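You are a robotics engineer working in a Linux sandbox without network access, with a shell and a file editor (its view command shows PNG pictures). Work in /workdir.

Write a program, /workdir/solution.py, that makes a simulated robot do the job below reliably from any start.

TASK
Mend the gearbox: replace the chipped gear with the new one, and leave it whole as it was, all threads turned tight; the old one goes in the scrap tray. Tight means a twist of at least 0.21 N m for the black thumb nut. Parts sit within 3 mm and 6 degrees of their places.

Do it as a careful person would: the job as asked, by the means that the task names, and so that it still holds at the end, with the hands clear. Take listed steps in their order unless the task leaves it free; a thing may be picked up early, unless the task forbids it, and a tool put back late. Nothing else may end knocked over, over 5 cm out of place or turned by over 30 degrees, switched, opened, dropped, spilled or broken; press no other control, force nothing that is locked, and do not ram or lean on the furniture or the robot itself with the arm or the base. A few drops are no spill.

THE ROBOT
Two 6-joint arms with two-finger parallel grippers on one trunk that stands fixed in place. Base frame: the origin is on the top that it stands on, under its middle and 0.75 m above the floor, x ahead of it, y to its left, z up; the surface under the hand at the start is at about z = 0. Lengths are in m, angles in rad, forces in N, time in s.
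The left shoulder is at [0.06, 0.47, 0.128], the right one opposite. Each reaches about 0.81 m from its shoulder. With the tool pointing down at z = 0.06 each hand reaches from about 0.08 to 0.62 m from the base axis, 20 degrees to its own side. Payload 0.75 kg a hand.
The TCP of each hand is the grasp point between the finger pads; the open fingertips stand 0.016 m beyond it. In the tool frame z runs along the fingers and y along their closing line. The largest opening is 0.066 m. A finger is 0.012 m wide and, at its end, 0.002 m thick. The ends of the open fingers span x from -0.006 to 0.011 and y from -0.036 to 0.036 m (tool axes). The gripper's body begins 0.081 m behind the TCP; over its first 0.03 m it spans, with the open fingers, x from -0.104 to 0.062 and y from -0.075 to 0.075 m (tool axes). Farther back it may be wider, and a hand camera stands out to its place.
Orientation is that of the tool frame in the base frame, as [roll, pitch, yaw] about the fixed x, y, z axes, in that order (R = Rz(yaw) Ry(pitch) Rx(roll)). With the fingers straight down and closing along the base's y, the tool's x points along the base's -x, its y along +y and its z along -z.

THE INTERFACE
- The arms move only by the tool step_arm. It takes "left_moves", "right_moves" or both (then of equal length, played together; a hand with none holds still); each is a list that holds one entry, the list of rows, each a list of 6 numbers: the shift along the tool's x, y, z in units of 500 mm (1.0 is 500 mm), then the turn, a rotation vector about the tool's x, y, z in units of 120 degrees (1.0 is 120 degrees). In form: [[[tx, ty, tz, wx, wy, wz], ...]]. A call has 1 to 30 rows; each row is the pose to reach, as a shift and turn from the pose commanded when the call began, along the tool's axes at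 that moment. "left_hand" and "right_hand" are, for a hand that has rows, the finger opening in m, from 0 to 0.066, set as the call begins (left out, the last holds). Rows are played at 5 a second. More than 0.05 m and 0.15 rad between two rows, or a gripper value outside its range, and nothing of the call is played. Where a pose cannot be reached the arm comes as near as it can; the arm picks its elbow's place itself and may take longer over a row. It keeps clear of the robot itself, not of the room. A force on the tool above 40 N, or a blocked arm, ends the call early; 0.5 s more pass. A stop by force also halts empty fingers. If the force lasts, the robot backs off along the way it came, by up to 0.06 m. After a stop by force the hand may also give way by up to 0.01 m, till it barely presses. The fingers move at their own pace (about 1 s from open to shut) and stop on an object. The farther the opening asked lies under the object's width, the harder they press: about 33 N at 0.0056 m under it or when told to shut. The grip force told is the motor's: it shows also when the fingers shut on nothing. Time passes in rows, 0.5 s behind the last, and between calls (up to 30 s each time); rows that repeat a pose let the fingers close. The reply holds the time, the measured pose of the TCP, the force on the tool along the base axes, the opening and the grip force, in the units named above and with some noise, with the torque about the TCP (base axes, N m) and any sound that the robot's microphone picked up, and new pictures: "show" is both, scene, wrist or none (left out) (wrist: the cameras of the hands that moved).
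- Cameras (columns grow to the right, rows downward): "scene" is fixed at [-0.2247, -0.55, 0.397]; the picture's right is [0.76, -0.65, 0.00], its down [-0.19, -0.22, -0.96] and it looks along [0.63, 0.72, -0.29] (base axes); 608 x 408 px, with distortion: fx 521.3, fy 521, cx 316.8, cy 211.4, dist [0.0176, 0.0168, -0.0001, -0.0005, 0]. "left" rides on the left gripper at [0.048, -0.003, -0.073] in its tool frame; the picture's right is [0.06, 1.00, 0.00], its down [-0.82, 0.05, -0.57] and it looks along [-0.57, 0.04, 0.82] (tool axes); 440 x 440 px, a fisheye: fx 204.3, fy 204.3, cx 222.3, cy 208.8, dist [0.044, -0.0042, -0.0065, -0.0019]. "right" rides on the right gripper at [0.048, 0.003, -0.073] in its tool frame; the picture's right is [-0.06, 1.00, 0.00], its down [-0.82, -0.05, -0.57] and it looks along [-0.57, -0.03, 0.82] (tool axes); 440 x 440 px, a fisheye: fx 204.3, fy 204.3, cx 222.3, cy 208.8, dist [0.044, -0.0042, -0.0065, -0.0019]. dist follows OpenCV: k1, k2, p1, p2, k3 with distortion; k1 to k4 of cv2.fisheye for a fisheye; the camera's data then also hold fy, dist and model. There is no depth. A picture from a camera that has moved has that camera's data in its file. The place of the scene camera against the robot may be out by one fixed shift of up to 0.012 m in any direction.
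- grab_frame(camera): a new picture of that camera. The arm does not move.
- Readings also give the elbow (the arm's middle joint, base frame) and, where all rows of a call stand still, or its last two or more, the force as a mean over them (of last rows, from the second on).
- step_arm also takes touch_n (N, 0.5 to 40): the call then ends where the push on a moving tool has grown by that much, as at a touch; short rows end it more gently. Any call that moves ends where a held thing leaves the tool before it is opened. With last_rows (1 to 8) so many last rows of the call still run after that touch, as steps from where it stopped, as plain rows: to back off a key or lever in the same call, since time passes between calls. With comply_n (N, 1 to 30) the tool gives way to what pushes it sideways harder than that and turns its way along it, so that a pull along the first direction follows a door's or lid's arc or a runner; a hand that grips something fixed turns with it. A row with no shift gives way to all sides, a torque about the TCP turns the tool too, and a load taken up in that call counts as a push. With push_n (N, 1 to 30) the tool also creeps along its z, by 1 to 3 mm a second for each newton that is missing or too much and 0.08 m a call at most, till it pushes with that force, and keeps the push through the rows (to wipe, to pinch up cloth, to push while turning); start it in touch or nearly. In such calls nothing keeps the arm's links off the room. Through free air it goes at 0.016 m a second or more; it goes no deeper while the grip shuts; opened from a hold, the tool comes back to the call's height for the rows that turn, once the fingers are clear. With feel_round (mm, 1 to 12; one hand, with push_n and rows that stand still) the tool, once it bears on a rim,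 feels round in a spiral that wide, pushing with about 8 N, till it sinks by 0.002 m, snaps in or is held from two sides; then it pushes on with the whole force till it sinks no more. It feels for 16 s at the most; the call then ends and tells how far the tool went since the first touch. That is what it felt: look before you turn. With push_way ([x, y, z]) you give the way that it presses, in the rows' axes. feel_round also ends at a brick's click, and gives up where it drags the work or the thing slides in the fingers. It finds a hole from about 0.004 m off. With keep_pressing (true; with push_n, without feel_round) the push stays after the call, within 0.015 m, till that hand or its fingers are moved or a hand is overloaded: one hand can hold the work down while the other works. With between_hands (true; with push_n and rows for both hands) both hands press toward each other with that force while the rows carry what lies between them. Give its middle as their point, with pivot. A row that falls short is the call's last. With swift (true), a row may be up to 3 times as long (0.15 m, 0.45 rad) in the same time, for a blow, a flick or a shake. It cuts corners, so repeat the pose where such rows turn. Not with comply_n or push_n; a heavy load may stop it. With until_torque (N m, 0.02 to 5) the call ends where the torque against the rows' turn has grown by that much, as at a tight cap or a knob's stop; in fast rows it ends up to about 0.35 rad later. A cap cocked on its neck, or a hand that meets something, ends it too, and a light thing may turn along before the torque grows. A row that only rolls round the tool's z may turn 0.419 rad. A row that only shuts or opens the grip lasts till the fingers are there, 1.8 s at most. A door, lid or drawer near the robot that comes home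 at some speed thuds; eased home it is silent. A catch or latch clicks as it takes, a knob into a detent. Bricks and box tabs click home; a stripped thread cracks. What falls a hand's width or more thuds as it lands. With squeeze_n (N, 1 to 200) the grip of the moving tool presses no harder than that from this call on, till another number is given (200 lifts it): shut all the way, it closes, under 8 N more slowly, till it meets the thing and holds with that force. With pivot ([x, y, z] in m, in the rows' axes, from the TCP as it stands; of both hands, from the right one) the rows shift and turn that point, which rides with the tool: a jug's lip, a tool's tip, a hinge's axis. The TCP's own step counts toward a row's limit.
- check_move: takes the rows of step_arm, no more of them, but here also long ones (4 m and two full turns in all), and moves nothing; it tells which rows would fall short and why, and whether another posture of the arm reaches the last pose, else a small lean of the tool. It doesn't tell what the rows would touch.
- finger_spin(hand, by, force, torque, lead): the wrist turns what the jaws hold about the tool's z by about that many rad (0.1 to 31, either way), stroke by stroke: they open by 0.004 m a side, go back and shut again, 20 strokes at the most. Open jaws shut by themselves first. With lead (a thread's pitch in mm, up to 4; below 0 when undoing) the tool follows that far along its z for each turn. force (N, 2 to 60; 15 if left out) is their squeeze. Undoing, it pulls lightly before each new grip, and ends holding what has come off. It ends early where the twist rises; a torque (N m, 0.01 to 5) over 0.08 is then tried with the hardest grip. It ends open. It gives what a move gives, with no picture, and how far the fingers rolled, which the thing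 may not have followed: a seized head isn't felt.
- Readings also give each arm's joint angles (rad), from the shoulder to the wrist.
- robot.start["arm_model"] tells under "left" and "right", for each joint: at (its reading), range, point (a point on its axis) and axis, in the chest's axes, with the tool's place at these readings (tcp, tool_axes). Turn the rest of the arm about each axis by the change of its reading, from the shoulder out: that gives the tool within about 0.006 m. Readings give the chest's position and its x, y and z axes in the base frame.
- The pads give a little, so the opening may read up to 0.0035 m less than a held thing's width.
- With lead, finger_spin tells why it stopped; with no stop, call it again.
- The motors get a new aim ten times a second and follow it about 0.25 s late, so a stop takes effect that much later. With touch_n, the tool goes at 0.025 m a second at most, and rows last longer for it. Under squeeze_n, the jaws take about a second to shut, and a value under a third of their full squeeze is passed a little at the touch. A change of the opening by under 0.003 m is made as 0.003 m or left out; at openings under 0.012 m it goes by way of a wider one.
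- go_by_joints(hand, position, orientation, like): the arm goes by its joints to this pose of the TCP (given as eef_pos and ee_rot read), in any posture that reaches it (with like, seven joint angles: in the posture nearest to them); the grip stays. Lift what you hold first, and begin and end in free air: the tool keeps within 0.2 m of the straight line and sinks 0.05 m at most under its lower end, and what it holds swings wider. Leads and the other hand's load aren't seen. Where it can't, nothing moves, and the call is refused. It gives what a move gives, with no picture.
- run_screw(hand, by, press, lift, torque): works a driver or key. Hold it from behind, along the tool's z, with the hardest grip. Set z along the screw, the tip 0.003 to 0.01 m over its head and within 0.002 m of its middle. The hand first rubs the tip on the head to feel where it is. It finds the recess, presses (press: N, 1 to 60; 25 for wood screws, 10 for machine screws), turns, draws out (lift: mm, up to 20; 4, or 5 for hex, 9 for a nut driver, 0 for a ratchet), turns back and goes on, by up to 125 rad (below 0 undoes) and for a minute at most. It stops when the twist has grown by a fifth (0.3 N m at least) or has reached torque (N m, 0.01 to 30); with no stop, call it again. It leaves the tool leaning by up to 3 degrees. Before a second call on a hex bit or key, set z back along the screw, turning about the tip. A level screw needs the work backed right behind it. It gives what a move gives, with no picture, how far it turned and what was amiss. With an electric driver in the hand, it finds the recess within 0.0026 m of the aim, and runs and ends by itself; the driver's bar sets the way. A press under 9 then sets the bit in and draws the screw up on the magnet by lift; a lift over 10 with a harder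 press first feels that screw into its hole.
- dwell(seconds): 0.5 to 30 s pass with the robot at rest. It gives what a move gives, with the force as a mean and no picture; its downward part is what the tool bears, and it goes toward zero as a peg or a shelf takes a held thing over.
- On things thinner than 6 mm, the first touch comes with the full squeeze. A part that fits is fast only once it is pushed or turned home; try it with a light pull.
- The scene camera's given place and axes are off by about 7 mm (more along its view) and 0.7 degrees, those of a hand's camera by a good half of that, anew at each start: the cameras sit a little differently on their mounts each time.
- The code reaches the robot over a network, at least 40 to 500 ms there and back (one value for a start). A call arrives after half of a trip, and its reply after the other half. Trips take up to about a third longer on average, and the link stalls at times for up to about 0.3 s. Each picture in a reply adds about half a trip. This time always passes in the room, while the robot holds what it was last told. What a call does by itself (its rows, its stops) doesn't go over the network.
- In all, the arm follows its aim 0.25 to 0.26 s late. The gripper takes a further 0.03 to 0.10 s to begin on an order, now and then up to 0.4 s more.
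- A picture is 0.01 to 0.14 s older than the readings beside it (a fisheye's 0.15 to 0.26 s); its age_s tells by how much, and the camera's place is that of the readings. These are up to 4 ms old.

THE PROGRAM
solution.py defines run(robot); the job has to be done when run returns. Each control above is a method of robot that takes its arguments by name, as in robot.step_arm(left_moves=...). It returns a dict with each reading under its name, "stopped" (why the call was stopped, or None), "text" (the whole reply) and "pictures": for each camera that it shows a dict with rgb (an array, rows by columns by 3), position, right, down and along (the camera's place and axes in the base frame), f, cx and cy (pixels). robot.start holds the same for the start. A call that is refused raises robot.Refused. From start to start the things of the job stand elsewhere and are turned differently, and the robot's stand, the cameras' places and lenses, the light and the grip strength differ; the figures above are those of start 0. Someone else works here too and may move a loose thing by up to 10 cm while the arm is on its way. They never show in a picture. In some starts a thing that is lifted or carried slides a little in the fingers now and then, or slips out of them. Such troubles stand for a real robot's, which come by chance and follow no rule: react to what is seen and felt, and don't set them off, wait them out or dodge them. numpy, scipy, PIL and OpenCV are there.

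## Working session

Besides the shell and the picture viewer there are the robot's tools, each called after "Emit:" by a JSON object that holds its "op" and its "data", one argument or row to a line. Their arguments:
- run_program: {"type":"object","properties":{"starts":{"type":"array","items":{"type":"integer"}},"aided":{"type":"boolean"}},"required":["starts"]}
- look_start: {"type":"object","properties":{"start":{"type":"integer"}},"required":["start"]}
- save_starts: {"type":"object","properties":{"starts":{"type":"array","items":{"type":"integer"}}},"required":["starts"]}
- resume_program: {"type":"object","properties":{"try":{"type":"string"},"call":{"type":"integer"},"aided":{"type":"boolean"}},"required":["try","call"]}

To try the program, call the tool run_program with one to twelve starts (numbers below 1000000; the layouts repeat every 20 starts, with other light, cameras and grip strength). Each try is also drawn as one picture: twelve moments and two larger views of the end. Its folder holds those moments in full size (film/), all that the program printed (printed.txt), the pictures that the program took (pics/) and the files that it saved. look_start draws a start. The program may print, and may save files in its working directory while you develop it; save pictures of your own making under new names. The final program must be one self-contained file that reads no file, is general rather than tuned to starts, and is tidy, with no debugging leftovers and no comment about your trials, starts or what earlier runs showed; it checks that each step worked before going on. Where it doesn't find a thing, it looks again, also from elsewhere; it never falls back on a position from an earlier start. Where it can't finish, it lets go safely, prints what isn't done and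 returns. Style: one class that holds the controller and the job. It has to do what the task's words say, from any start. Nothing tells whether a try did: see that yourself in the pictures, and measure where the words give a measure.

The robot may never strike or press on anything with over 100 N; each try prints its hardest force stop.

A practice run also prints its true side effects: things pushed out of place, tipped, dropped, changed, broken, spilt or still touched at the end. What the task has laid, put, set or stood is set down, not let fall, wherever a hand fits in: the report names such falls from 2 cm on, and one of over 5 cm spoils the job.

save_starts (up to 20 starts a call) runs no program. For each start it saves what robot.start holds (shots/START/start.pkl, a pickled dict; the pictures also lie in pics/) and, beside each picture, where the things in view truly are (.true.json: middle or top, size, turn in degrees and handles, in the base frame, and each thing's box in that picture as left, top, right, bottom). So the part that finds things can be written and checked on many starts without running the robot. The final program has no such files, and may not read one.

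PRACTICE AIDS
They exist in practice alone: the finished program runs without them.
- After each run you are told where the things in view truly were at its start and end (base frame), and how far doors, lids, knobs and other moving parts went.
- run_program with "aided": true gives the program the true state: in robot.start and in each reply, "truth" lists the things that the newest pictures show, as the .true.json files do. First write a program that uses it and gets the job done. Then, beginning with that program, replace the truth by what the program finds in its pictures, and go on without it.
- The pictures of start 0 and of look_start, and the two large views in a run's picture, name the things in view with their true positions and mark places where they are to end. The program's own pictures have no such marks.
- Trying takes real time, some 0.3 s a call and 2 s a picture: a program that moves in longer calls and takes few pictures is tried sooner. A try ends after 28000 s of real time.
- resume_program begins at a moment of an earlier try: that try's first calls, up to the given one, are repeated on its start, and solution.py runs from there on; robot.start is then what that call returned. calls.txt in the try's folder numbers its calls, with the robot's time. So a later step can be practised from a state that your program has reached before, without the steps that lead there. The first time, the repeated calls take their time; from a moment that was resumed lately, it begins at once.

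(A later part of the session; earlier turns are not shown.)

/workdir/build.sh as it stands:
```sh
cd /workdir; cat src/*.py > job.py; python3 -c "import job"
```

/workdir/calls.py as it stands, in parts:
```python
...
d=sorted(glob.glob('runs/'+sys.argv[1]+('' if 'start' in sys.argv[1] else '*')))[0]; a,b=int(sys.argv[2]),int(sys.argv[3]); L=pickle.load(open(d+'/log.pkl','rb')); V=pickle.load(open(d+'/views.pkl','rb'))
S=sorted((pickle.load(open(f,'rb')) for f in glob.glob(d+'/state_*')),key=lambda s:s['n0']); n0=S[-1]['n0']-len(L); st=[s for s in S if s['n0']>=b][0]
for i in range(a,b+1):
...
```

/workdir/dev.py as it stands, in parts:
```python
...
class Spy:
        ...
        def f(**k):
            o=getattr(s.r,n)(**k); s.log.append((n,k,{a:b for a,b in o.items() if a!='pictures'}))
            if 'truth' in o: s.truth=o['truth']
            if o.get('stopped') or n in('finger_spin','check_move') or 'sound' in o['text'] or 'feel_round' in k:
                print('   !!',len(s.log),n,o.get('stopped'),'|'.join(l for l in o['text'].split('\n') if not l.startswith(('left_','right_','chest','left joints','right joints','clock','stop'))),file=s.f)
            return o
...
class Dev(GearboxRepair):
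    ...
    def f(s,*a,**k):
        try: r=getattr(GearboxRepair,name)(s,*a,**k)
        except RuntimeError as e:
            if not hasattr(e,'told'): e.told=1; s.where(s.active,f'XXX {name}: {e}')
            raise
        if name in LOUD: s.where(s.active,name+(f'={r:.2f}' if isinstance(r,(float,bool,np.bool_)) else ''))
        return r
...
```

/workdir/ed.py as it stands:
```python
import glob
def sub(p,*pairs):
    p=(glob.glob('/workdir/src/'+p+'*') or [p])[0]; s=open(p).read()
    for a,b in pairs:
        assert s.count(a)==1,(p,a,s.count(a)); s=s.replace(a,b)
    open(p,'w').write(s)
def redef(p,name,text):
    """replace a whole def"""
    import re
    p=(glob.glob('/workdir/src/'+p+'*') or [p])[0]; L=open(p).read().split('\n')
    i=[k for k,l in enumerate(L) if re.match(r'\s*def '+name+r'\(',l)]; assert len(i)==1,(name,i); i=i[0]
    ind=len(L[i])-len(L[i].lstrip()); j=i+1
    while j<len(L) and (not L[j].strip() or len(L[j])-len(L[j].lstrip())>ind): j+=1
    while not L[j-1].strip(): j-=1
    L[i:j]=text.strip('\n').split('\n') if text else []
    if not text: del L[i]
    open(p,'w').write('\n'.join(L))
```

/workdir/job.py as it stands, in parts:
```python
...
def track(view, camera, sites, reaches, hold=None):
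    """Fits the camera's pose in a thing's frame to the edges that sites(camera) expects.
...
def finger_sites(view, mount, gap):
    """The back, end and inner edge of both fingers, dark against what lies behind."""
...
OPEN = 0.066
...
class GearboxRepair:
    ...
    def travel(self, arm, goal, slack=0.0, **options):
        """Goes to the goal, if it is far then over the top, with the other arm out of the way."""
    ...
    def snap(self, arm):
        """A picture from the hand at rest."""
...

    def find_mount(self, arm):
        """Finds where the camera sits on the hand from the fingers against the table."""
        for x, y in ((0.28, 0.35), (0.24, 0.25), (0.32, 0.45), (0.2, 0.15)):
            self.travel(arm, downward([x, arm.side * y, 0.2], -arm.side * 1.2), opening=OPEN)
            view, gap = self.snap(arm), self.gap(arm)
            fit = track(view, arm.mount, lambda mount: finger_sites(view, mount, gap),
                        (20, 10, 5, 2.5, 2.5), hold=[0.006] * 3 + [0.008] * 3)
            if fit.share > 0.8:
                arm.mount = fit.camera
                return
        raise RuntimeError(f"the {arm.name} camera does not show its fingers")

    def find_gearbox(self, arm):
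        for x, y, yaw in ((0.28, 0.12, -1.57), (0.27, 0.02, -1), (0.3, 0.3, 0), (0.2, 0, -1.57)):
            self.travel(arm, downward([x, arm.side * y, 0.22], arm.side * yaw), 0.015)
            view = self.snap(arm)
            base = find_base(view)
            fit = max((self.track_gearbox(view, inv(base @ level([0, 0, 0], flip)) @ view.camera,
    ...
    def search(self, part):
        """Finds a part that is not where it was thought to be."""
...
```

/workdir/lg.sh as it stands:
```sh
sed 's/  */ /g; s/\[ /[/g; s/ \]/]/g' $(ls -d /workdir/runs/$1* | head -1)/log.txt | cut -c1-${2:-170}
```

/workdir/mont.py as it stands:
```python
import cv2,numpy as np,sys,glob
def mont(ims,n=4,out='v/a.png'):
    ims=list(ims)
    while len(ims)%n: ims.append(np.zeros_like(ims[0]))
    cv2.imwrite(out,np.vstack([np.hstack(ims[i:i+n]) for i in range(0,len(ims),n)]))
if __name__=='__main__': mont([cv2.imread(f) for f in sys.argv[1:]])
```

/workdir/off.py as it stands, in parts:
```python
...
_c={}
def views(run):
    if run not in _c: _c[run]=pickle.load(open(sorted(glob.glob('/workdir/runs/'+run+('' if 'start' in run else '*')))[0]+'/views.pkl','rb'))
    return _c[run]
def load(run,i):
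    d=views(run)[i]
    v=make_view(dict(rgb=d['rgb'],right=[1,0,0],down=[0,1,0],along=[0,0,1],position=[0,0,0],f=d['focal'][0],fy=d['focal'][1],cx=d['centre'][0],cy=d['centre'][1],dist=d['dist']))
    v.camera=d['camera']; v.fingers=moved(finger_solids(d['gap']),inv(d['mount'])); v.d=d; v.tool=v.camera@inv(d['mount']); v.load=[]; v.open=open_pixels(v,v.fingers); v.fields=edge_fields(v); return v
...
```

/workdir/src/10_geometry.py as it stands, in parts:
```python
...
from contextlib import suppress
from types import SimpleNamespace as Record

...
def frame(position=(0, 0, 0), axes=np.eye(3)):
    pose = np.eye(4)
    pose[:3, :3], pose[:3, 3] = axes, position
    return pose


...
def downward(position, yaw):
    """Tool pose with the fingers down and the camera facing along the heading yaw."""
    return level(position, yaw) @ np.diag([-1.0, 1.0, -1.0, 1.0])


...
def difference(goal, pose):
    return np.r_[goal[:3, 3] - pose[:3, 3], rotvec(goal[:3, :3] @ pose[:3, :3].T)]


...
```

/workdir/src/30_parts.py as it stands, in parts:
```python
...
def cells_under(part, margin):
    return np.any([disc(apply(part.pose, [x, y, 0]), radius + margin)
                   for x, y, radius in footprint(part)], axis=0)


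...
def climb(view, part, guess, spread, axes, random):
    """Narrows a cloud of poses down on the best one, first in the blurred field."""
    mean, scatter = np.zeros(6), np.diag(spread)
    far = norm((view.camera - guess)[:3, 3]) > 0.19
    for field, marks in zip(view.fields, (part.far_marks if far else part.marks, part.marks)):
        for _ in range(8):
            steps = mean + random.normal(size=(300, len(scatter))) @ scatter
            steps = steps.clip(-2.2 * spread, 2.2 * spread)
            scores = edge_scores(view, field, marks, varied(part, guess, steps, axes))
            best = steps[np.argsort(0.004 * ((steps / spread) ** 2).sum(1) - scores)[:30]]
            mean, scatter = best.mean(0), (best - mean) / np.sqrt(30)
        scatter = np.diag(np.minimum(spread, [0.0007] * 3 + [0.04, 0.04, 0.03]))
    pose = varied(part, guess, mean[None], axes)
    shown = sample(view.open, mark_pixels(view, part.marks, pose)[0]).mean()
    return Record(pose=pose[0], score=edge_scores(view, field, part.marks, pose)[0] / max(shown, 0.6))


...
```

```bash
cd /workdir && python3 calls.py 016_start113 342 351 | cut -c1-200; cat show.py; cat off.py
```

```text
342 29 [-205.7 199.9 -36.6 17.4 33.5 -558. ] {'left_hand': 0.066} -> [ 1.7 -23.6 86.4] dq F [1.0, -2.0, 4.9] 0.01 66.0
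345 3 [-3.9 -3.8 14.7 -2.6 -8.6 82.5] {'left_hand': 0.066} -> [ 0.1 -24.7 71.3] dq [ 1 8 39 5 -55 -71] F [1.6, -1.7, 4.0] 0.02 66.0
346 4 [-1.2 -0.4 12.9 -2.4 2.1 -5.9] -> [-0.7 -25.9 58.7] dq [ 6 14 22 -7 -37 10] F [1.5, -0.7, 4.2] 0.03 66.0
347 3 [1.8 1.7 7.1 6.5 -2.5 1. ] -> [ 0.3 -23.8 50.8] dq [-7 10 11 6 -15 -9] F [1.6, -1.8, 3.8] 0.0 66.0
348 1 [-1. -0.3 -0. 1.4 -5.1 -1.4] -> [ 0.2 -23.7 49. ] dq [0 4 0 0 0 0] F [-1.8, 2.7, 2.7] -0.01 66.0
349 1 [-1.1 -0.1 -0. 0.8 -5.5 -1.3] -> [-0.3 -25.3 48.1] dq [0 1 2 7 -8 -1] F [-1.3, 1.4, 3.4] 0.0 66.0
350 1 [0. 0. 0. 0. 0. 0.] {'squeeze_n': 200, 'left_hand': 0.0} -> [-0.1 -25.5 48.1] dq [0 0 0 1 -1 0] F [-0.9, -0.3, 4.5] -0.02 59.0
351 1 [0. 0. 0. 0. 0. 0.] {'squeeze_n': 200, 'left_hand': 0.066} -> [-0.2 -25.4 47.5] dq [0 1 1 0 0 0] F [-1.4, 0.2, 2.8] 0.04 66.0
"""show.py run idx... [crop=x,y,w,h] [z=2] [n=4]"""
import sys,glob,pickle,cv2,numpy as np
from mont import mont
o=dict(a.split('=') for a in sys.argv[2:] if '=' in a); ix=[int(a) for a in sys.argv[2:] if '=' not in a]
d=sorted(glob.glob('runs/'+sys.argv[1]+'*'))[0]; V=pickle.load(open(d+'/views.pkl','rb')); x,y,w,h=map(int,o.get('crop','110,60,220,180').split(',')); z=float(o.get('z',2))
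def f(i):
    im=cv2.resize(V[i]['rgb'][y:y+h,x:x+w,::-1],None,fx=z,fy=z,interpolation=cv2.INTER_CUBIC); cv2.putText(im,f"{i%len(V)}/{V[i]['n']}",(3,14),0,.5,(0,255,0)); return im
mont([f(i) for i in ix],int(o.get('n',4)))
"""offline helpers"""
from dev import *
from mont import mont
_c={}
def views(run):
    if run not in _c: _c[run]=pickle.load(open(sorted(glob.glob('/workdir/runs/'+run+('' if 'start' in run else '*')))[0]+'/views.pkl','rb'))
    return _c[run]
def load(run,i):
    d=views(run)[i]
    v=make_view(dict(rgb=d['rgb'],right=[1,0,0],down=[0,1,0],along=[0,0,1],position=[0,0,0],f=d['focal'][0],fy=d['focal'][1],cx=d['centre'][0],cy=d['centre'][1],dist=d['dist']))
    v.camera=d['camera']; v.fingers=moved(finger_solids(d['gap']),inv(d['mount'])); v.d=d; v.tool=v.camera@inv(d['mount']); v.load=[]; v.open=open_pixels(v,v.fingers); v.fields=edge_fields(v); return v
def rect(v,pose,half=.032,n=384):
    g=(np.arange(n)-(n-1)/2)*2*half/n; P=np.dstack([*np.meshgrid(g,-g),np.zeros((n,n))])
    im=cv2.remap(v.rgb,project(v,apply(inv(v.camera)@pose,P)).astype(np.float32),None,cv2.INTER_CUBIC)
    return (255*np.clip(im/255,0,1)**.6).astype(np.uint8)[...,::-1].copy()
def truth(v,name,near=None,g=None):
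    nm='black thumb nut' if 'nut' in name else name.replace('left ','').replace('right ',''); g=v.d.get('g') if g is None else g
    c=[t for t in v.d['truth'] or [] if t['name']==nm and 'centre' in t]
    if not c: return None
    t=dict(min(c,key=lambda t:0 if near is None else norm(np.array(t['centre'])-g-near))); t['c']=np.array(t['centre'])-g; return t
def over(v,part,pose,size=256,half=None,text=''):
    px=mark_pixels(v,part.marks,pose[None])[0][0]; c=(px.max(0)+px.min(0))/2; half=half or max(np.ptp(px,axis=0))*.7; k=size/2/half
    im=cv2.warpAffine(v.rgb,np.array([[k,0,size/2-k*c[0]],[0,k,size/2-k*c[1]]]),(size,size),flags=cv2.INTER_CUBIC); im=(255*np.clip(im/255,0,1)**.7).astype(np.uint8)[...,::-1].copy()
    for p in (px-c)*k+size/2: cv2.circle(im,tuple(int(x) for x in p*8),7,(0,255,0),-1,cv2.LINE_AA,3)
    cv2.putText(im,text,(2,12),0,.42,(255,0,255)); return im
```

```bash
cd /workdir && ./lg.sh 016_start114 120 | head -34 | grep left; cat > a17.py <<'E'
from off import *
import sys
# mount of each run vs nominal
for d in sorted(glob.glob('runs/01[56]_*')):
    run=os.path.basename(d); V=views(run); L=pickle.load(open(d+'/log.pkl','rb')); out=[]
    for h in ('right','left'):
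        i=[k for k,v in enumerate(V) if v['arm']==h]; m0=V[i[0]]['mount']; m1=V[i[-1]]['mount']
        k=[j for j in i if np.allclose(V[j]['mount'],m0)][-1]; v=load(run,k)
        fit=track(v,m1,lambda m:finger_sites(v,m,v.d['gap']),(2.5,),hold=[.006]*3+[.008]*3)
        df=difference(m1,m0); out.append(f"{h[0]} {k-i[0]} {df[:3]*1e3} {np.degrees(df[3:])} sh {fit.share:.2f} rms {np.sqrt(np.mean(np.minimum(fit.miss**2,1))):.2f}")
    print(run,' | '.join(out)); _c=sys.modules['off']._c; _c.clear()
E
python3 a17.py
```

```text
53 84 sight 16 left 0.94 349 [-4.1 -6.7 5.8]
53 84 sight 16 left 0.84 351 [4.1 6.7 5.6]
56 88 sight 17 left 0.91 346 [2.6 2.8 1.2]
59 93 sight 18 left 0.97 393 [-2.2 0.1 1.2]
62 96 sight 19 left 0.94 500 [0.8 -0.6 2.3]
65 101 sight 20 left 0.97 387 [-0.7 -3.6 -0.1]
68 105 sight 21 left 0.94 374 [-0.6 -6.3 1.3]
71 110 sight 22 left 0.93 379 [3.9 -5.6 0.2]
74 114 sight 23 left 0.95 521 [5.2 -2.5 -0.2]
77 120 sight 24 left 0.95 343 [-1.3 -2.2 -0.9]
80 126 sight 25 left 0.87 217 [-1.8 -1. -0.6]
83 130 sight 26 left 0.92 519 [-1.7 3. 0.2]
86 134 sight 27 left 0.91 323 [0.1 0.4 1.9]
89 138 sight 28 left 0.98 180 [-0.5 -0.9 1.9]
92 142 sight 29 left 0.93 182 [0.2 -0.8 3.5]
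95 161 sight 30 left 0.0 0 [0. 0. 0.]
015_start101 r 0 [ 2.4  1.5 -3.6] [ 0.4  0.  -0.1] sh 1.00 rms 0.13 | l 0 [-3.9 -0.5  0.4] [0.1 0.  0. ] sh 0.97 rms 0.22
015_start102 r 0 [-0.7 -0.8 -1.9] [ 0.  -0.2  0.1] sh 0.98 rms 0.21 | l 0 [ 2.  -3.7 -1.8] [ 0.1 -0.  -0.1] sh 0.98 rms 0.18
015_start104 r 0 [-1.5  1.1 -3.3] [ 0.3 -0.1  0.3] sh 0.98 rms 0.19 | l 0 [-3.6  3.   1.7] [ 0.  -0.5 -0.2] sh 0.99 rms 0.17Traceback (most recent call last):
  File "/workdir/a17.py", line 7, in <module>
    i=[k for k,v in enumerate(V) if v['arm']==h]; m0=V[i[0]]['mount']; m1=V[i[-1]]['mount']
                                                       ~^^^
IndexError: list index out of range
```

```bash
cd /workdir && sed -i "s/runs\/01\[56\]_\*/runs\/016_*/" a17.py && python3 a17.py; python3 - <<'E'
from off import *
run='016_start114'; V=views(run); i=[k for k,v in enumerate(V) if v['arm']=='left']; m1=V[i[-1]]['mount']
ims=[]
for k in (i[0],31):
    v=load(run,k); p,px,*_=finger_sites(v,m1,v.d['gap'])
    im=cv2.resize((255*(v.rgb/255)**.7).astype(np.uint8)[...,::-1],None,fx=2,fy=2,interpolation=cv2.INTER_CUBIC)
    for q in px: cv2.circle(im,tuple(int(x) for x in (q*2+.5)*8),8,(0,255,0),-1,cv2.LINE_AA,3)
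    ims.append(im[100:750])
mont(ims,2)
E
```

```text
016_start103 r 0 [-0.8  4.1  2.2] [0.1 0.1 0.3] sh 1.00 rms 0.14 | l 0 [ 5.2  1.1 -2.5] [-0.1  0.1 -0.4] sh 0.99 rms 0.15
016_start105 r 0 [ 2.5 -0.4 -6. ] [0.  0.2 0.2] sh 1.00 rms 0.12 | l 0 [ 2.  -0.2 -4.9] [-0.3  0.1 -0.2] sh 1.00 rms 0.16
016_start106 r 0 [ 6.8  3.6 -3. ] [-0.3  0.1  0.3] sh 1.00 rms 0.12 | l 0 [ 4.8 -0.1 -8.1] [-0.3 -0.3  0.2] sh 1.00 rms 0.15
016_start110 r 0 [1.5 0.7 6.3] [-0.2  0.6 -0.1] sh 1.00 rms 0.13 | l 0 [ 1.6 -1.4  6.1] [ 0.2 -0.3  0.1] sh 1.00 rms 0.19
016_start111 r 0 [ 6.6  0.2 -5.8] [ 0.1 -0.1  0.2] sh 0.91 rms 0.28 | l 0 [-0.9 -5.  -1.6] [-0.2  0.2 -0. ] sh 0.85 rms 0.35
016_start112 r 0 [ 4.7 -2.1  1. ] [0.3 0.1 0. ] sh 1.00 rms 0.14 | l 0 [1.5 0.6 3. ] [-0.2  0.   0.1] sh 1.00 rms 0.20
016_start113 r 0 [ 2.  -1.6 -1.3] [ 0.4 -0.2  0.2] sh 0.99 rms 0.17 | l 0 [ 3.6  1.8 -1.2] [-0.5 -0.1  0.5] sh 0.99 rms 0.14
016_start114 r 0 [-3.7 -0.2  7.3] [-0.7  0.2  0.1] sh 1.00 rms 0.12 | l 0 [-1.5 -1.3  5.7] [ 0.5 -0.2  1.4] sh 0.85 rms 0.33
016_start116 r 0 [ 1.7 -2.4  2. ] [-0.1  0.   0.1] sh 0.99 rms 0.14 | l 0 [-0.4 -0.5 -4.9] [-0.4 -0.7 -0.2] sh 1.00 rms 0.13
016_start117 r 0 [3.2 4.9 1.5] [-0.3  0.   0.1] sh 1.00 rms 0.15 | l 0 [ 1.1 -2.4 -3.8] [-0.6  0.3 -0.5] sh 0.99 rms 0.15
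016_start118 r 0 [-2.2  1.4 -2.7] [ 0.  -0.4  0.3] sh 0.99 rms 0.17 | l 0 [-1.6  0.1 -0.6] [0.1 0.6 0.2] sh 0.99 rms 0.16
016_start119 r 0 [1.9 2.1 0.6] [-0.  -0.   0.1] sh 0.98 rms 0.18 | l 0 [ 2.7  3.6 -1.5] [-0.5  0.   0. ] sh 1.00 rms 0.12
```

View /workdir/v/a.png

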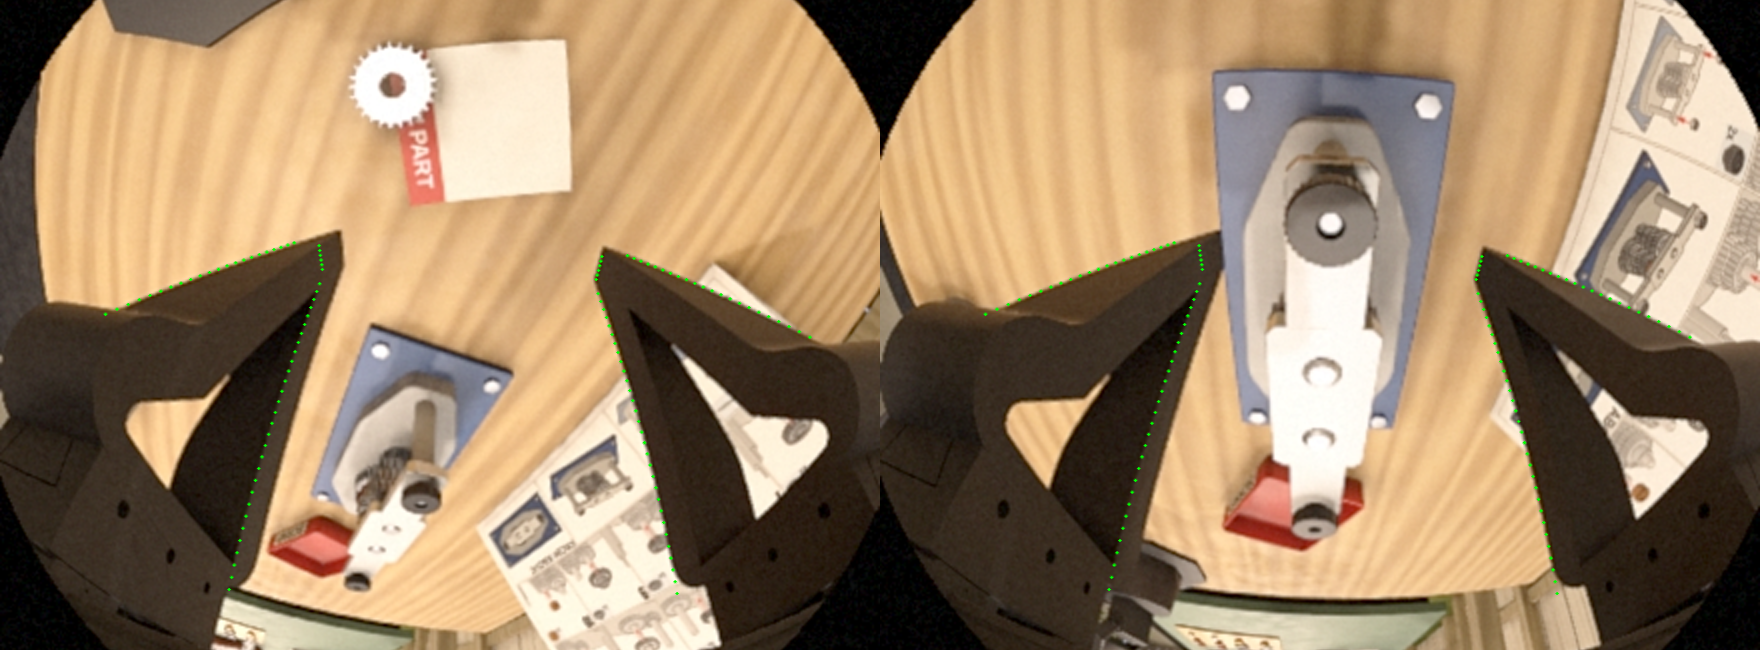

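```bash
cd /workdir && cat > a18.py <<'E'
from off import *
import off
D=[]
for d in sorted(glob.glob('runs/01[056]_*')):
    run=os.path.basename(d); V=views(run)
    for h in ('right','left'):
        i=[k for k,v in enumerate(V) if v['arm']==h]
        if i: D.append((run,h,V[i[0]],V[i[-1]]['mount']))
    off._c.clear()
pickle.dump(D,open('mounts.pkl','wb')); print(len(D))
E
python3 a18.py; cat > a19.py <<'E'
from off import *
import off,time
D=pickle.load(open('mounts.pkl','rb')); rng=np.random.default_rng(0)
def fit_mount(view,mount,gap):
    lightness=view.cues[...,1]
    view.cues[...,1]=np.maximum(lightness,np.percentile(lightness,70)-0.9)
    return track(view,mount,lambda m:finger_sites(view,m,gap),(30,20,10,5,2.5,2.5),hold=[.006]*3+[.008]*3)
for run,h,d,m1 in D:
    off._c['x']=[d]; v=load('x',0); t=time.time(); f=fit_mount(v,d['mount'],d['gap']); t=time.time()-t
    sh=[]
    for k in range(12):
        v=load('x',0); m=frame(rng.normal(size=3)*.005)@f.camera; sh.append(fit_mount(v,m,d['gap']).share)
    df=difference(f.camera,m1)
    if f.share<.97 or norm(df[:3])>.0003 or min(sh)<.95: print(run,h,round(f.share,2),df[:3]*1e3,np.degrees(df[3:]),np.round(np.sort(sh)[:3]*100),round(t,2))
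E
python3 a19.py
```

```text
63
010_start1 right 0.93 [ 0.  0. -0.] [ 0. -0.  0.] [93. 93. 93.] 0.02
010_start1 left 0.92 [ 0. -0.  0.] [-0. -0.  0.] [92. 92. 92.] 0.02
010_start11 right 0.91 [-0. -0. -0.] [-0.  0. -0.] [90. 90. 90.] 0.02
010_start11 left 0.91 [ 0. -0.  0.] [-0. -0. -0.] [91. 91. 91.] 0.02
010_start15 right 0.94 [-0.  0.  0.] [-0.  0. -0.] [94. 94. 94.] 0.02
010_start2 right 0.91 [-0.1  0.1 -0. ] [0.  0.1 0. ] [91. 91. 91.] 0.02
010_start3 left 0.97 [ 0.  0. -0.] [ 0. -0.  0.] [12. 97. 97.] 0.02
010_start4 right 0.94 [-0. -0.  0.] [ 0.  0. -0.] [94. 94. 94.] 0.02
010_start4 left 0.97 [ 0.  0. -0.] [ 0. -0. -0.] [97. 97. 97.] 0.02
010_start5 right 0.96 [-0.  0.  0.] [0. 0. 0.] [96. 96. 96.] 0.02
010_start6 left 1.0 [ 2.8 -5.2 -8.9] [-0.4 -0.  -1.5] [100. 100. 100.] 0.02
015_start101 right 0.97 [-0.   0.1  0. ] [0. 0. 0.] [97. 97. 97.] 0.02
015_start101 left 0.93 [ 0. -0.  0.] [-0. -0. -0.] [92. 93. 93.] 0.02
015_start102 right 0.95 [-0.   0.1  0. ] [0. 0. 0.] [95. 95. 95.] 0.02
015_start102 left 0.93 [ 0. -0.  0.] [-0. -0. -0.] [93. 93. 93.] 0.02
015_start104 right 0.96 [-0. -0.  0.] [-0.  0. -0.] [96. 96. 96.] 0.02
015_start104 left 0.97 [-0.  0. -0.] [0. 0. 0.] [23. 97. 97.] 0.02
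015_start107 right 0.96 [0. 0. 0.] [ 0. -0.  0.] [96. 96. 96.] 0.02
015_start108 right 0.97 [-0. -0. -0.] [-0.  0. -0.] [97. 97. 97.] 0.02
015_start115 right 0.92 [ 0. -0. -0.] [-0. -0. -0.] [92. 92. 92.] 0.02
015_start9 right 0.96 [-0.  0.  0.] [0. 0. 0.] [96. 96. 96.] 0.02
016_start103 right 0.97 [ 0. -0.  0.] [-0. -0. -0.] [97. 97. 97.] 0.02
016_start105 right 0.96 [-0. -0.  0.] [-0.  0. -0.] [96. 96. 96.] 0.02
016_start110 right 0.95 [-0.   0.1 -0. ] [0. 0. 0.] [95. 95. 95.] 0.02
016_start110 left 0.97 [ 0. -0.  0.] [-0. -0. -0.] [97. 97. 97.] 0.02
016_start111 right 0.86 [-0.  0.  0.] [0. 0. 0.] [86. 86. 86.] 0.02
016_start111 left 0.81 [ 0. -0. -0.] [-0. -0. -0.] [81. 81. 81.] 0.02
016_start113 right 0.96 [-0. -0. -0.] [-0.  0. -0.] [96. 96. 96.] 0.02
016_start114 left 1.0 [ 2.5 -4.8 -8.5] [-0.3  0.  -1.3] [100. 100. 100.] 0.02
016_start118 right 0.97 [-0.  0.  0.] [0. 0. 0.] [97. 97. 97.] 0.02
```

```bash
cd /workdir && python3 - <<'E'
import re
s=open('a19.py').read()
a=s.index('    lightness=view'); b=s.index('for run,h,d,m1')
s=s[:a]+'''    return max((track(view,frame(o)@mount,lambda m:finger_sites(view,m,gap),(20,10,5,2.5,2.5),hold=[.02]*3+[.008]*3) for o in .008*np.r_[np.zeros((1,3)),np.eye(3),-np.eye(3)]),key=lambda f:f.share)
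'''+s[b:]
s=s.replace("range(12)","range(8)")
open('a19.py','w').write(s)
E
python3 a19.py; python3 - <<'E'
from off import *
run='016_start111'; V=views(run)
ims=[]
for h in('right','left'):
    i=[k for k,v in enumerate(V) if v['arm']==h]; m1=V[i[-1]]['mount']
    v=load(run,i[0]); p,px,*_=finger_sites(v,m1,v.d['gap'])
    im=cv2.resize((255*(v.rgb/255)**.7).astype(np.uint8)[...,::-1],None,fx=1.6,fy=1.6,interpolation=cv2.INTER_CUBIC)
    for q in px: cv2.circle(im,tuple(int(x) for x in (q*1.6+.3)*8),8,(0,255,0),-1,cv2.LINE_AA,3)
    ims.append(im[200:600])
mont(ims,2)
E
```

```text
010_start11 right 0.97 [ 0. -0.  0.] [-0. -0.  0.] [97. 97. 97.] 0.11
010_start11 left 0.98 [-0. -0.  0.] [-0. -0. -0.] [83. 97. 97.] 0.11
010_start4 right 0.96 [ 0.  0. -0.] [0. 0. 0.] [95. 95. 95.] 0.11
010_start6 left 1.0 [ 2.8 -5.2 -8.9] [-0.4 -0.  -1.5] [ 49. 100. 100.] 0.11
015_start101 left 0.97 [-0. -0. -0.] [-0.  0. -0.] [97. 97. 97.] 0.11
016_start111 right 0.92 [ 0.  0. -0.] [ 0.  0. -0.] [92. 92. 92.] 0.11
016_start111 left 0.85 [ 0. -0. -0.] [ 0. -0. -0.] [85. 85. 85.] 0.11
016_start114 left 1.0 [ 2.5 -4.8 -8.5] [-0.3  0.  -1.3] [100. 100. 100.] 0.11
```

View /workdir/v/a.png

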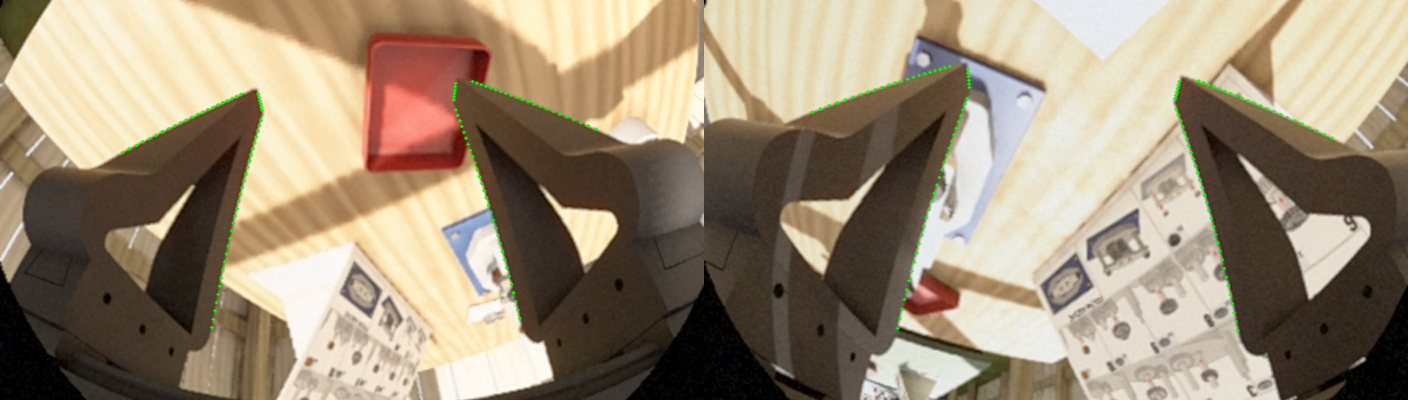

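```bash
cd /workdir && python3 - <<'E'
from ed import *
redef('55','find_mount','''
    def find_mount(self, arm):
        """Finds where the camera sits on the hand from the fingers against the table."""
        fits = []
        for x, y in ((0.28, 0.35), (0.2, 0.45), (0.24, 0.25), (0.32, 0.45)):
            self.travel(arm, downward([x, arm.side * y, 0.2], -arm.side * 1.2), opening=OPEN)
            view, gap = self.snap(arm), self.gap(arm)
            fits += [track(view, frame(shift) @ arm.mount, lambda mount: finger_sites(view, mount, gap),
                           (20, 10, 5, 2.5, 2.5), hold=[0.02] * 3 + [0.008] * 3)
                     for shift in product((-0.007, 0, 0.007), repeat=3)]
            best = max(fits, key=lambda fit: fit.share)
            if best.share > 0.95:
                break
        if best.share < 0.8:
            raise RuntimeError(f"the {arm.name} camera does not show its fingers")
        arm.mount = best.camera
''')
sub('10',("from types import","from itertools import product\nfrom types import"))
E
./build.sh
cat > gz.py <<'E'
"""grasp stats: tip height above true underside, from logs"""
import re,glob,sys,numpy as np,collections
S=collections.defaultdict(list)
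num=lambda s:[float(x) for x in re.findall(r'-?\d+\.?\d*',s)]
for d in sorted(glob.glob('runs/'+sys.argv[1]+'_*')):
    if '114' in d and '016' in d: continue
    last=None
    for l in open(d+'/log.txt'):
        if ' match ' in l and 'err' in l:
            m=re.search(r'match \d+ (.*?) (-?\d\.\d\d) at \[(.*?)\].*err \[(.*?)\]',l); last=(m[1],num(m[3]),num(m[4]),int(l.split()[0])) if not(last and last[3]==int(l.split()[0])) else last
        if ' lower_onto tip' in l and 'XXX' not in l:
            tip=num(l.split('tip')[1].split(']')[0]); z=last[1][2]-last[2][2]
            S[('pin ' if z>30 else 'tab ')+last[0]].append((tip[2]-z,last[2][2],tip[2]-last[1][2],int(l.split()[0])-last[3]))
for k,v in sorted(S.items()):
    v=np.array(v); print(f"{k:18s} n{len(v):3d} tip-true {np.percentile(v[:,0],[0,10,50,90,100]).round(1)} matcherr {np.percentile(v[:,1],[0,50,100]).round(1)} tip-match {np.percentile(v[:,2],[0,10,50,90,100]).round(1)} calls {v[:,3].mean():.1f}")
E
python3 gz.py '01[56]'
```

```text
pin bronze colla   n 18 tip-true [-1.   1.   3.5  4.6  6. ] matcherr [-1.4 -0.   0.8] tip-match [-1.1  1.3  3.6  4.5  5.9] calls 4.2
pin chipped gear   n 21 tip-true [-1.7  0.8  2.  54.  54.1] matcherr [-2.  -1.4 48.6] tip-match [-0.3  2.1  3.8  5.6  5.9] calls 3.6
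pin end plate      n 18 tip-true [-1.3  0.6  2.3  3.6  5.1] matcherr [-1.7 -1.2  0.1] tip-match [-0.1  1.6  3.5  4.9  5.2] calls 3.3
pin hub gear       n 18 tip-true [0.3 2.3 3.2 4.7 4.8] matcherr [-0.6 -0.2  0.2] tip-match [0.8 2.6 3.4 4.5 5.2] calls 3.1
pin left thumb n   n 18 tip-true [0.8 1.9 3.3 4.1 4.6] matcherr [-0.3  0.1  0.8] tip-match [0.7 2.2 3.2 3.9 4. ] calls 3.6
pin left twenty-   n 19 tip-true [0.1 1.4 3.5 4.1 4.7] matcherr [-0.7 -0.2  0.5] tip-match [0.2 1.8 3.7 4.5 4.9] calls 3.4
pin nineteen-too   n 18 tip-true [0.1 1.  2.5 4.8 4.9] matcherr [-0.7 -0.2  0.3] tip-match [0.3 1.  2.8 5.1 5.5] calls 3.8
pin right thumb    n 18 tip-true [1.1 1.9 4.3 6.  6.3] matcherr [-0.2  0.1  1. ] tip-match [1.  1.9 4.4 5.8 5.9] calls 3.5
pin right twenty   n 20 tip-true [1.2 1.6 2.9 4.  4.6] matcherr [-1.1 -0.3  0.7] tip-match [1.3 1.7 3.2 4.3 5. ] calls 3.8
tab bronze colla   n 17 tip-true [1.2 1.8 3.3 4.5 5.6] matcherr [-0.5  0.1  2.3] tip-match [0.6 1.4 3.3 4.  4.1] calls 3.5
tab chipped gear   n 13 tip-true [-0.3  0.1  1.8  2.7  3.8] matcherr [-2.9 -1.8 -1.3] tip-match [1.9 2.2 3.6 4.1 5.3] calls 4.0
tab end plate      n 16 tip-true [0.6 1.4 2.7 3.4 3.6] matcherr [-1.6 -0.8 -0.1] tip-match [2.  2.3 3.5 4.2 4.4] calls 3.5
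tab hub gear       n 16 tip-true [0.1 1.1 2.2 3.  3.2] matcherr [-1.8 -1.2 -0.5] tip-match [1.3 2.6 3.4 3.9 4.4] calls 3.2
tab left thumb n   n 16 tip-true [1.7 1.9 2.2 3.4 3.5] matcherr [-1.8 -1.2 -0.9] tip-match [2.8 3.  3.6 4.4 4.7] calls 3.1
tab left twenty-   n 16 tip-true [-0.   0.3  2.4  3.1  3.7] matcherr [-2.2 -1.1  0.1] tip-match [1.4 2.2 3.4 4.3 4.6] calls 3.3
tab new gear       n 17 tip-true [0.3 0.4 2.8 4.1 4.6] matcherr [-5.3 -0.8  0. ] tip-match [1.6 2.3 3.6 5.6 7. ] calls 3.4
tab nineteen-too   n 18 tip-true [0.1 0.8 2.  3.  3.5] matcherr [-2.1 -1.4  0.1] tip-match [1.8 1.9 3.4 4.4 4.7] calls 3.4
tab right thumb    n 16 tip-true [0.6 1.  2.  2.8 3.5] matcherr [-1.8 -1.2 -0.2] tip-match [2.2 2.2 3.4 3.8 3.8] calls 3.2
tab right twenty   n 18 tip-true [1.2 1.4 2.1 2.5 2.7] matcherr [-2.  -1.  -0.4] tip-match [2.5 2.7 3.  3.5 3.9] calls 3.4
```

```bash
cd /workdir && python3 calls.py 016_start103 387 402 | cut -c1-170; python3 show.py 016_start103 72 73 crop=0,0,440,440 z=1.5 n=2; ./lg.sh 016_start111 190 | grep -B5 XXX | head
```

```text
387 25 [ 95.7 -314.2 -184.8 5.2 2.9 -857.6] -> [-76.1 -568.6 236.8] dq F [6.8, 1.5, 3.4] -0.06 65.9
388 25 [-299.5 -132.9 193.2 -40.6 73.3 1347.4] {'left_hand': 0.066} -> [96.3 45.2 37.4] dq [596 1081 -645 -23 -341 -778] F [0.8, -0.5, 4.0] -0.01 65.9
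391 6 [ 0.5 3. 12.8 -14.1 -15.8 118.8] {'left_hand': 0.066} -> [96.8 45.6 21.1] dq [ -5 14 34 10 -57 -123] F [-5.3, 3.1, 0.2] -0.02 65.9
392 3 [-4. 0.8 10.9 -6.2 -0.4 11.7] -> [98.4 41.8 13.9] dq [ 4 11 6 0 -32 -2] F [1.4, -0.4, 4.7] 0.0 65.9
393 4 [0.7 -1.6 10.1 7.9 2.2 1.7] -> [98.1 42. 11.2] dq [ 0 2 7 1 -10 -3] F [7.2, -4.6, 17.9] -0.02 65.9
394 1 [1. -2.4 -0. 12. 5.1 -5.8] -> [98. 42. 11.5] dq [0 -2 3 0 -3 -2] F [5.8, -3.4, 14.3] -0.02 65.7
395 1 [0.7 -1.4 -0. 7. 3.4 -1.9] -> [97.9 42.2 11.5] dq [0 0 1 -1 0 6] F [2.4, -1.3, 10.3] 0.06 65.1
396 1 [0.6 -1.3 -0. 6.5 3.2 8.1] -> [97.9 42.5 11.3] dq [0 0 1 -1 0 0] F [10.3, -6.9, 11.5] 0.06 64.9
397 1 [0.4 -1.2 -0. 6. 2.2 1.8] -> [96.6 42.7 11.4] dq [1 1 -1 0 7 0] F [2.9, -4.1, 8.1] 0.17 64.7
398 1 [2.2 -0.1 1.6 6.1 -1.5 -3.2] -> [96.2 43.4 11.4] dq [-1 0 0 2 4 -5] F [1.1, -1.8, 7.6] 0.08 64.7
399 3 [0.6 1.2 8.3 -2.3 1. -9. ] -> [96.3 43.4 11.3] dq [0 -4 7 0 -9 0] F [8.3, -7.9, 24.1] -0.04 65.7
400 1 [-0.4 2.9 -2.4 -0.3 -0.3 -3. ] -> [96.7 43. 11.3] dq [ 0 7 -13 0 13 1] F [-8.8, 4.2, 16.8] -0.04 65.9
401 3 [1.3 -2.3 10.9 5.8 1.6 -2.9] -> [96.6 43.2 11.4] dq [0 -4 7 0 -7 -1] F [3.3, -4.5, 34.3] -0.09 65.9
402 1 [0. 0. 0. 0. 0. 0.] {'squeeze_n': 200, 'left_hand': 0.066} -> [96.7 43.1 11.9] dq [0 -1 0 0 0 1] F [3.6, -4.5, 34.2] -0.09 65.9
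257 513 match 49 hub gear 0.49 at [0.2 21.2 138.4] d [0.1 -0.7 -1.2] tilt [0. 0.4] yaw 25.4 grip [2.1 0. 19.4] err [0.2 -0.7 -1.1] tilt 0 yaw -90.0
261 523 sight 50 left 0.98 58 [-3.1 24.8 -23.4]
261 523 match 50 hub gear 0.54 at [158.2 31.2 45.1] d [0.1 -0.1 -0.1] tilt [0.6 -0.] yaw 111.4 grip [2.2 -0. 19.1] err [0.4 0.2 -1.4] tilt 1 yaw -4.0
261 523 match 50 hub gear 0.54 at [158.2 31.2 45.] d [0.1 -0.1 -0.2] tilt [0.6 -0.] yaw 111.4 grip [2.2 -0. 19.2] err [0.4 0.2 -1.5] tilt 1 yaw -4.0
264 532 sink=0.00 tip [164.6 29.4 17.8] lean [0.8 -0.4] yaw -0.2 gap 52.9 33.1 F [-4.3, 0.7, 6.9] [-0.18, -1.06, 0.01]
264 532 XXX take_off: something lies where the hub gear was to go tip [164.6 29.4 17.8] lean [0.8 -0.4] yaw -0.2 gap 52.9 33.1 F [-4.3, 0.7, 6.9] [-0.18, -1.06, 0.01]
```

View /workdir/v/a.png

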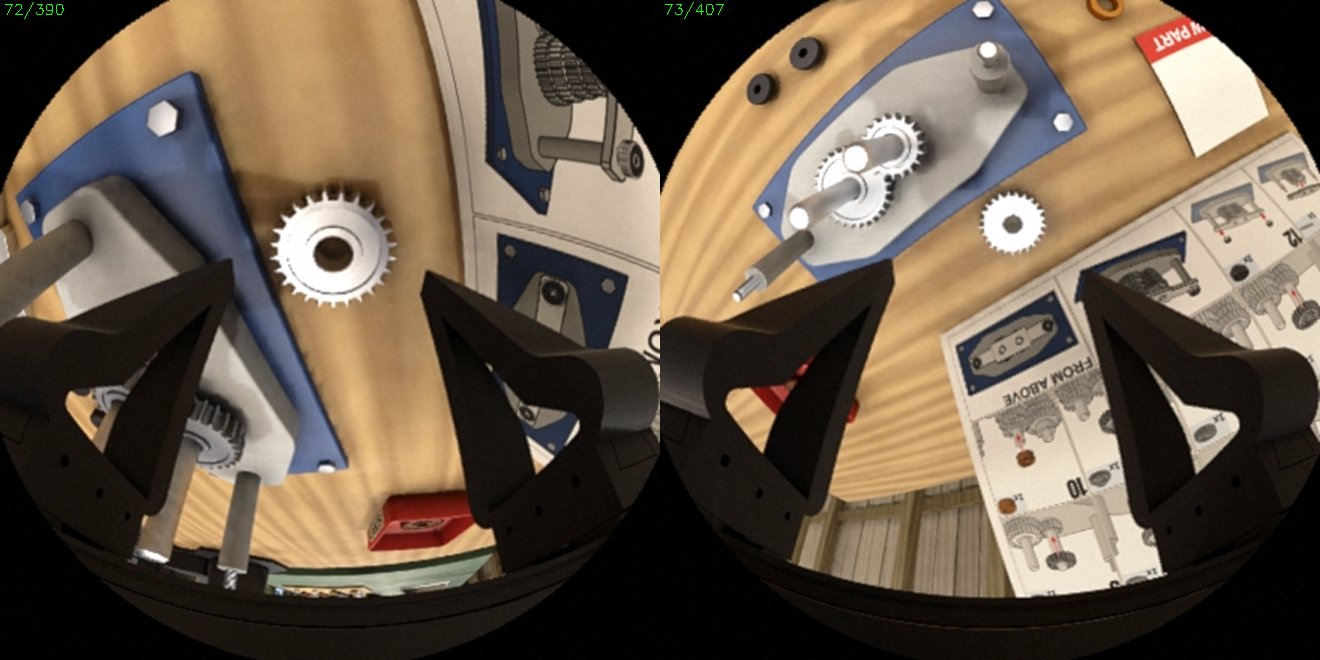

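```bash
cd /workdir; ls runs/016_start103/film | head -20; python3 - <<'E'
import glob,cv2
from mont import mont
f=sorted(glob.glob('runs/016_start103/film/*')); g=sorted(glob.glob('runs/016_start112/film/*'))
print(cv2.imread(f[0]).shape)
ims=[cv2.imread(x) for x in (f[2],f[3],f[10],g[2])]
mont([cv2.resize(i,(720,int(720*i.shape[0]/i.shape[1]))) for i in ims],2)
E
```

```text
00_0s.png
01_34s.png
02_74s.png
03_109s.png
04_159s.png
05_240s.png
06_301s.png
07_422s.png
08_586s.png
09_728s.png
10_857s.png
11_980s.png
(400, 640, 3)
```

View /workdir/v/a.png

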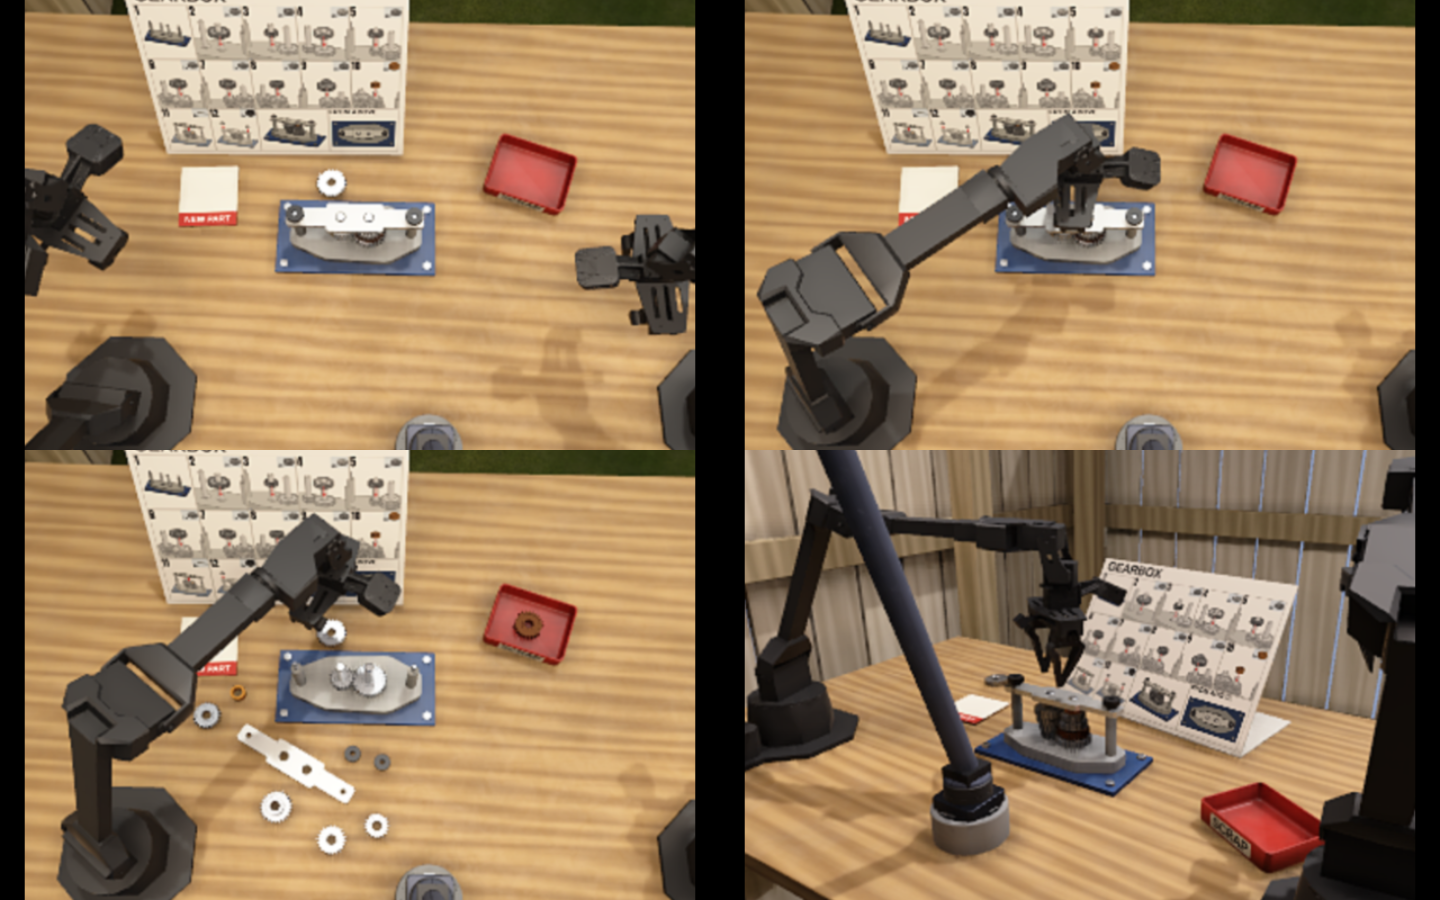

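```bash
cd /workdir && cat > charts.py <<'E'
from off import *
import sys
ims=[]
for d in sorted(glob.glob('runs/'+sys.argv[1]+'_*')):
    F=sorted(glob.glob(d+'/state_*'),key=lambda f:int(f.split('_')[-1][:-4])); s=pickle.load(open(F[min(len(F)-1,int(sys.argv[2]))],'rb'))
    if s['tall'] is None: continue
    tall=s['tall'] if np.ndim(s['tall'])==2 else s['tall'][0]
    im=np.dstack([(s['bare']*200).astype(np.uint8)]*3); im[tall==0,2]=160
    for p in s['parts']:
        if p.pose is not None: im[cells_under(p,0),1]=255
    im=im[40:-40,30:230].transpose(1,0,2)[::-1,::-1].copy(); cv2.putText(im,d[-3:],(2,12),0,.45,(0,255,255)); ims.append(im)
mont(ims,5)
E
python3 charts.py '01[56]' 4
```

```text
(no output)
```

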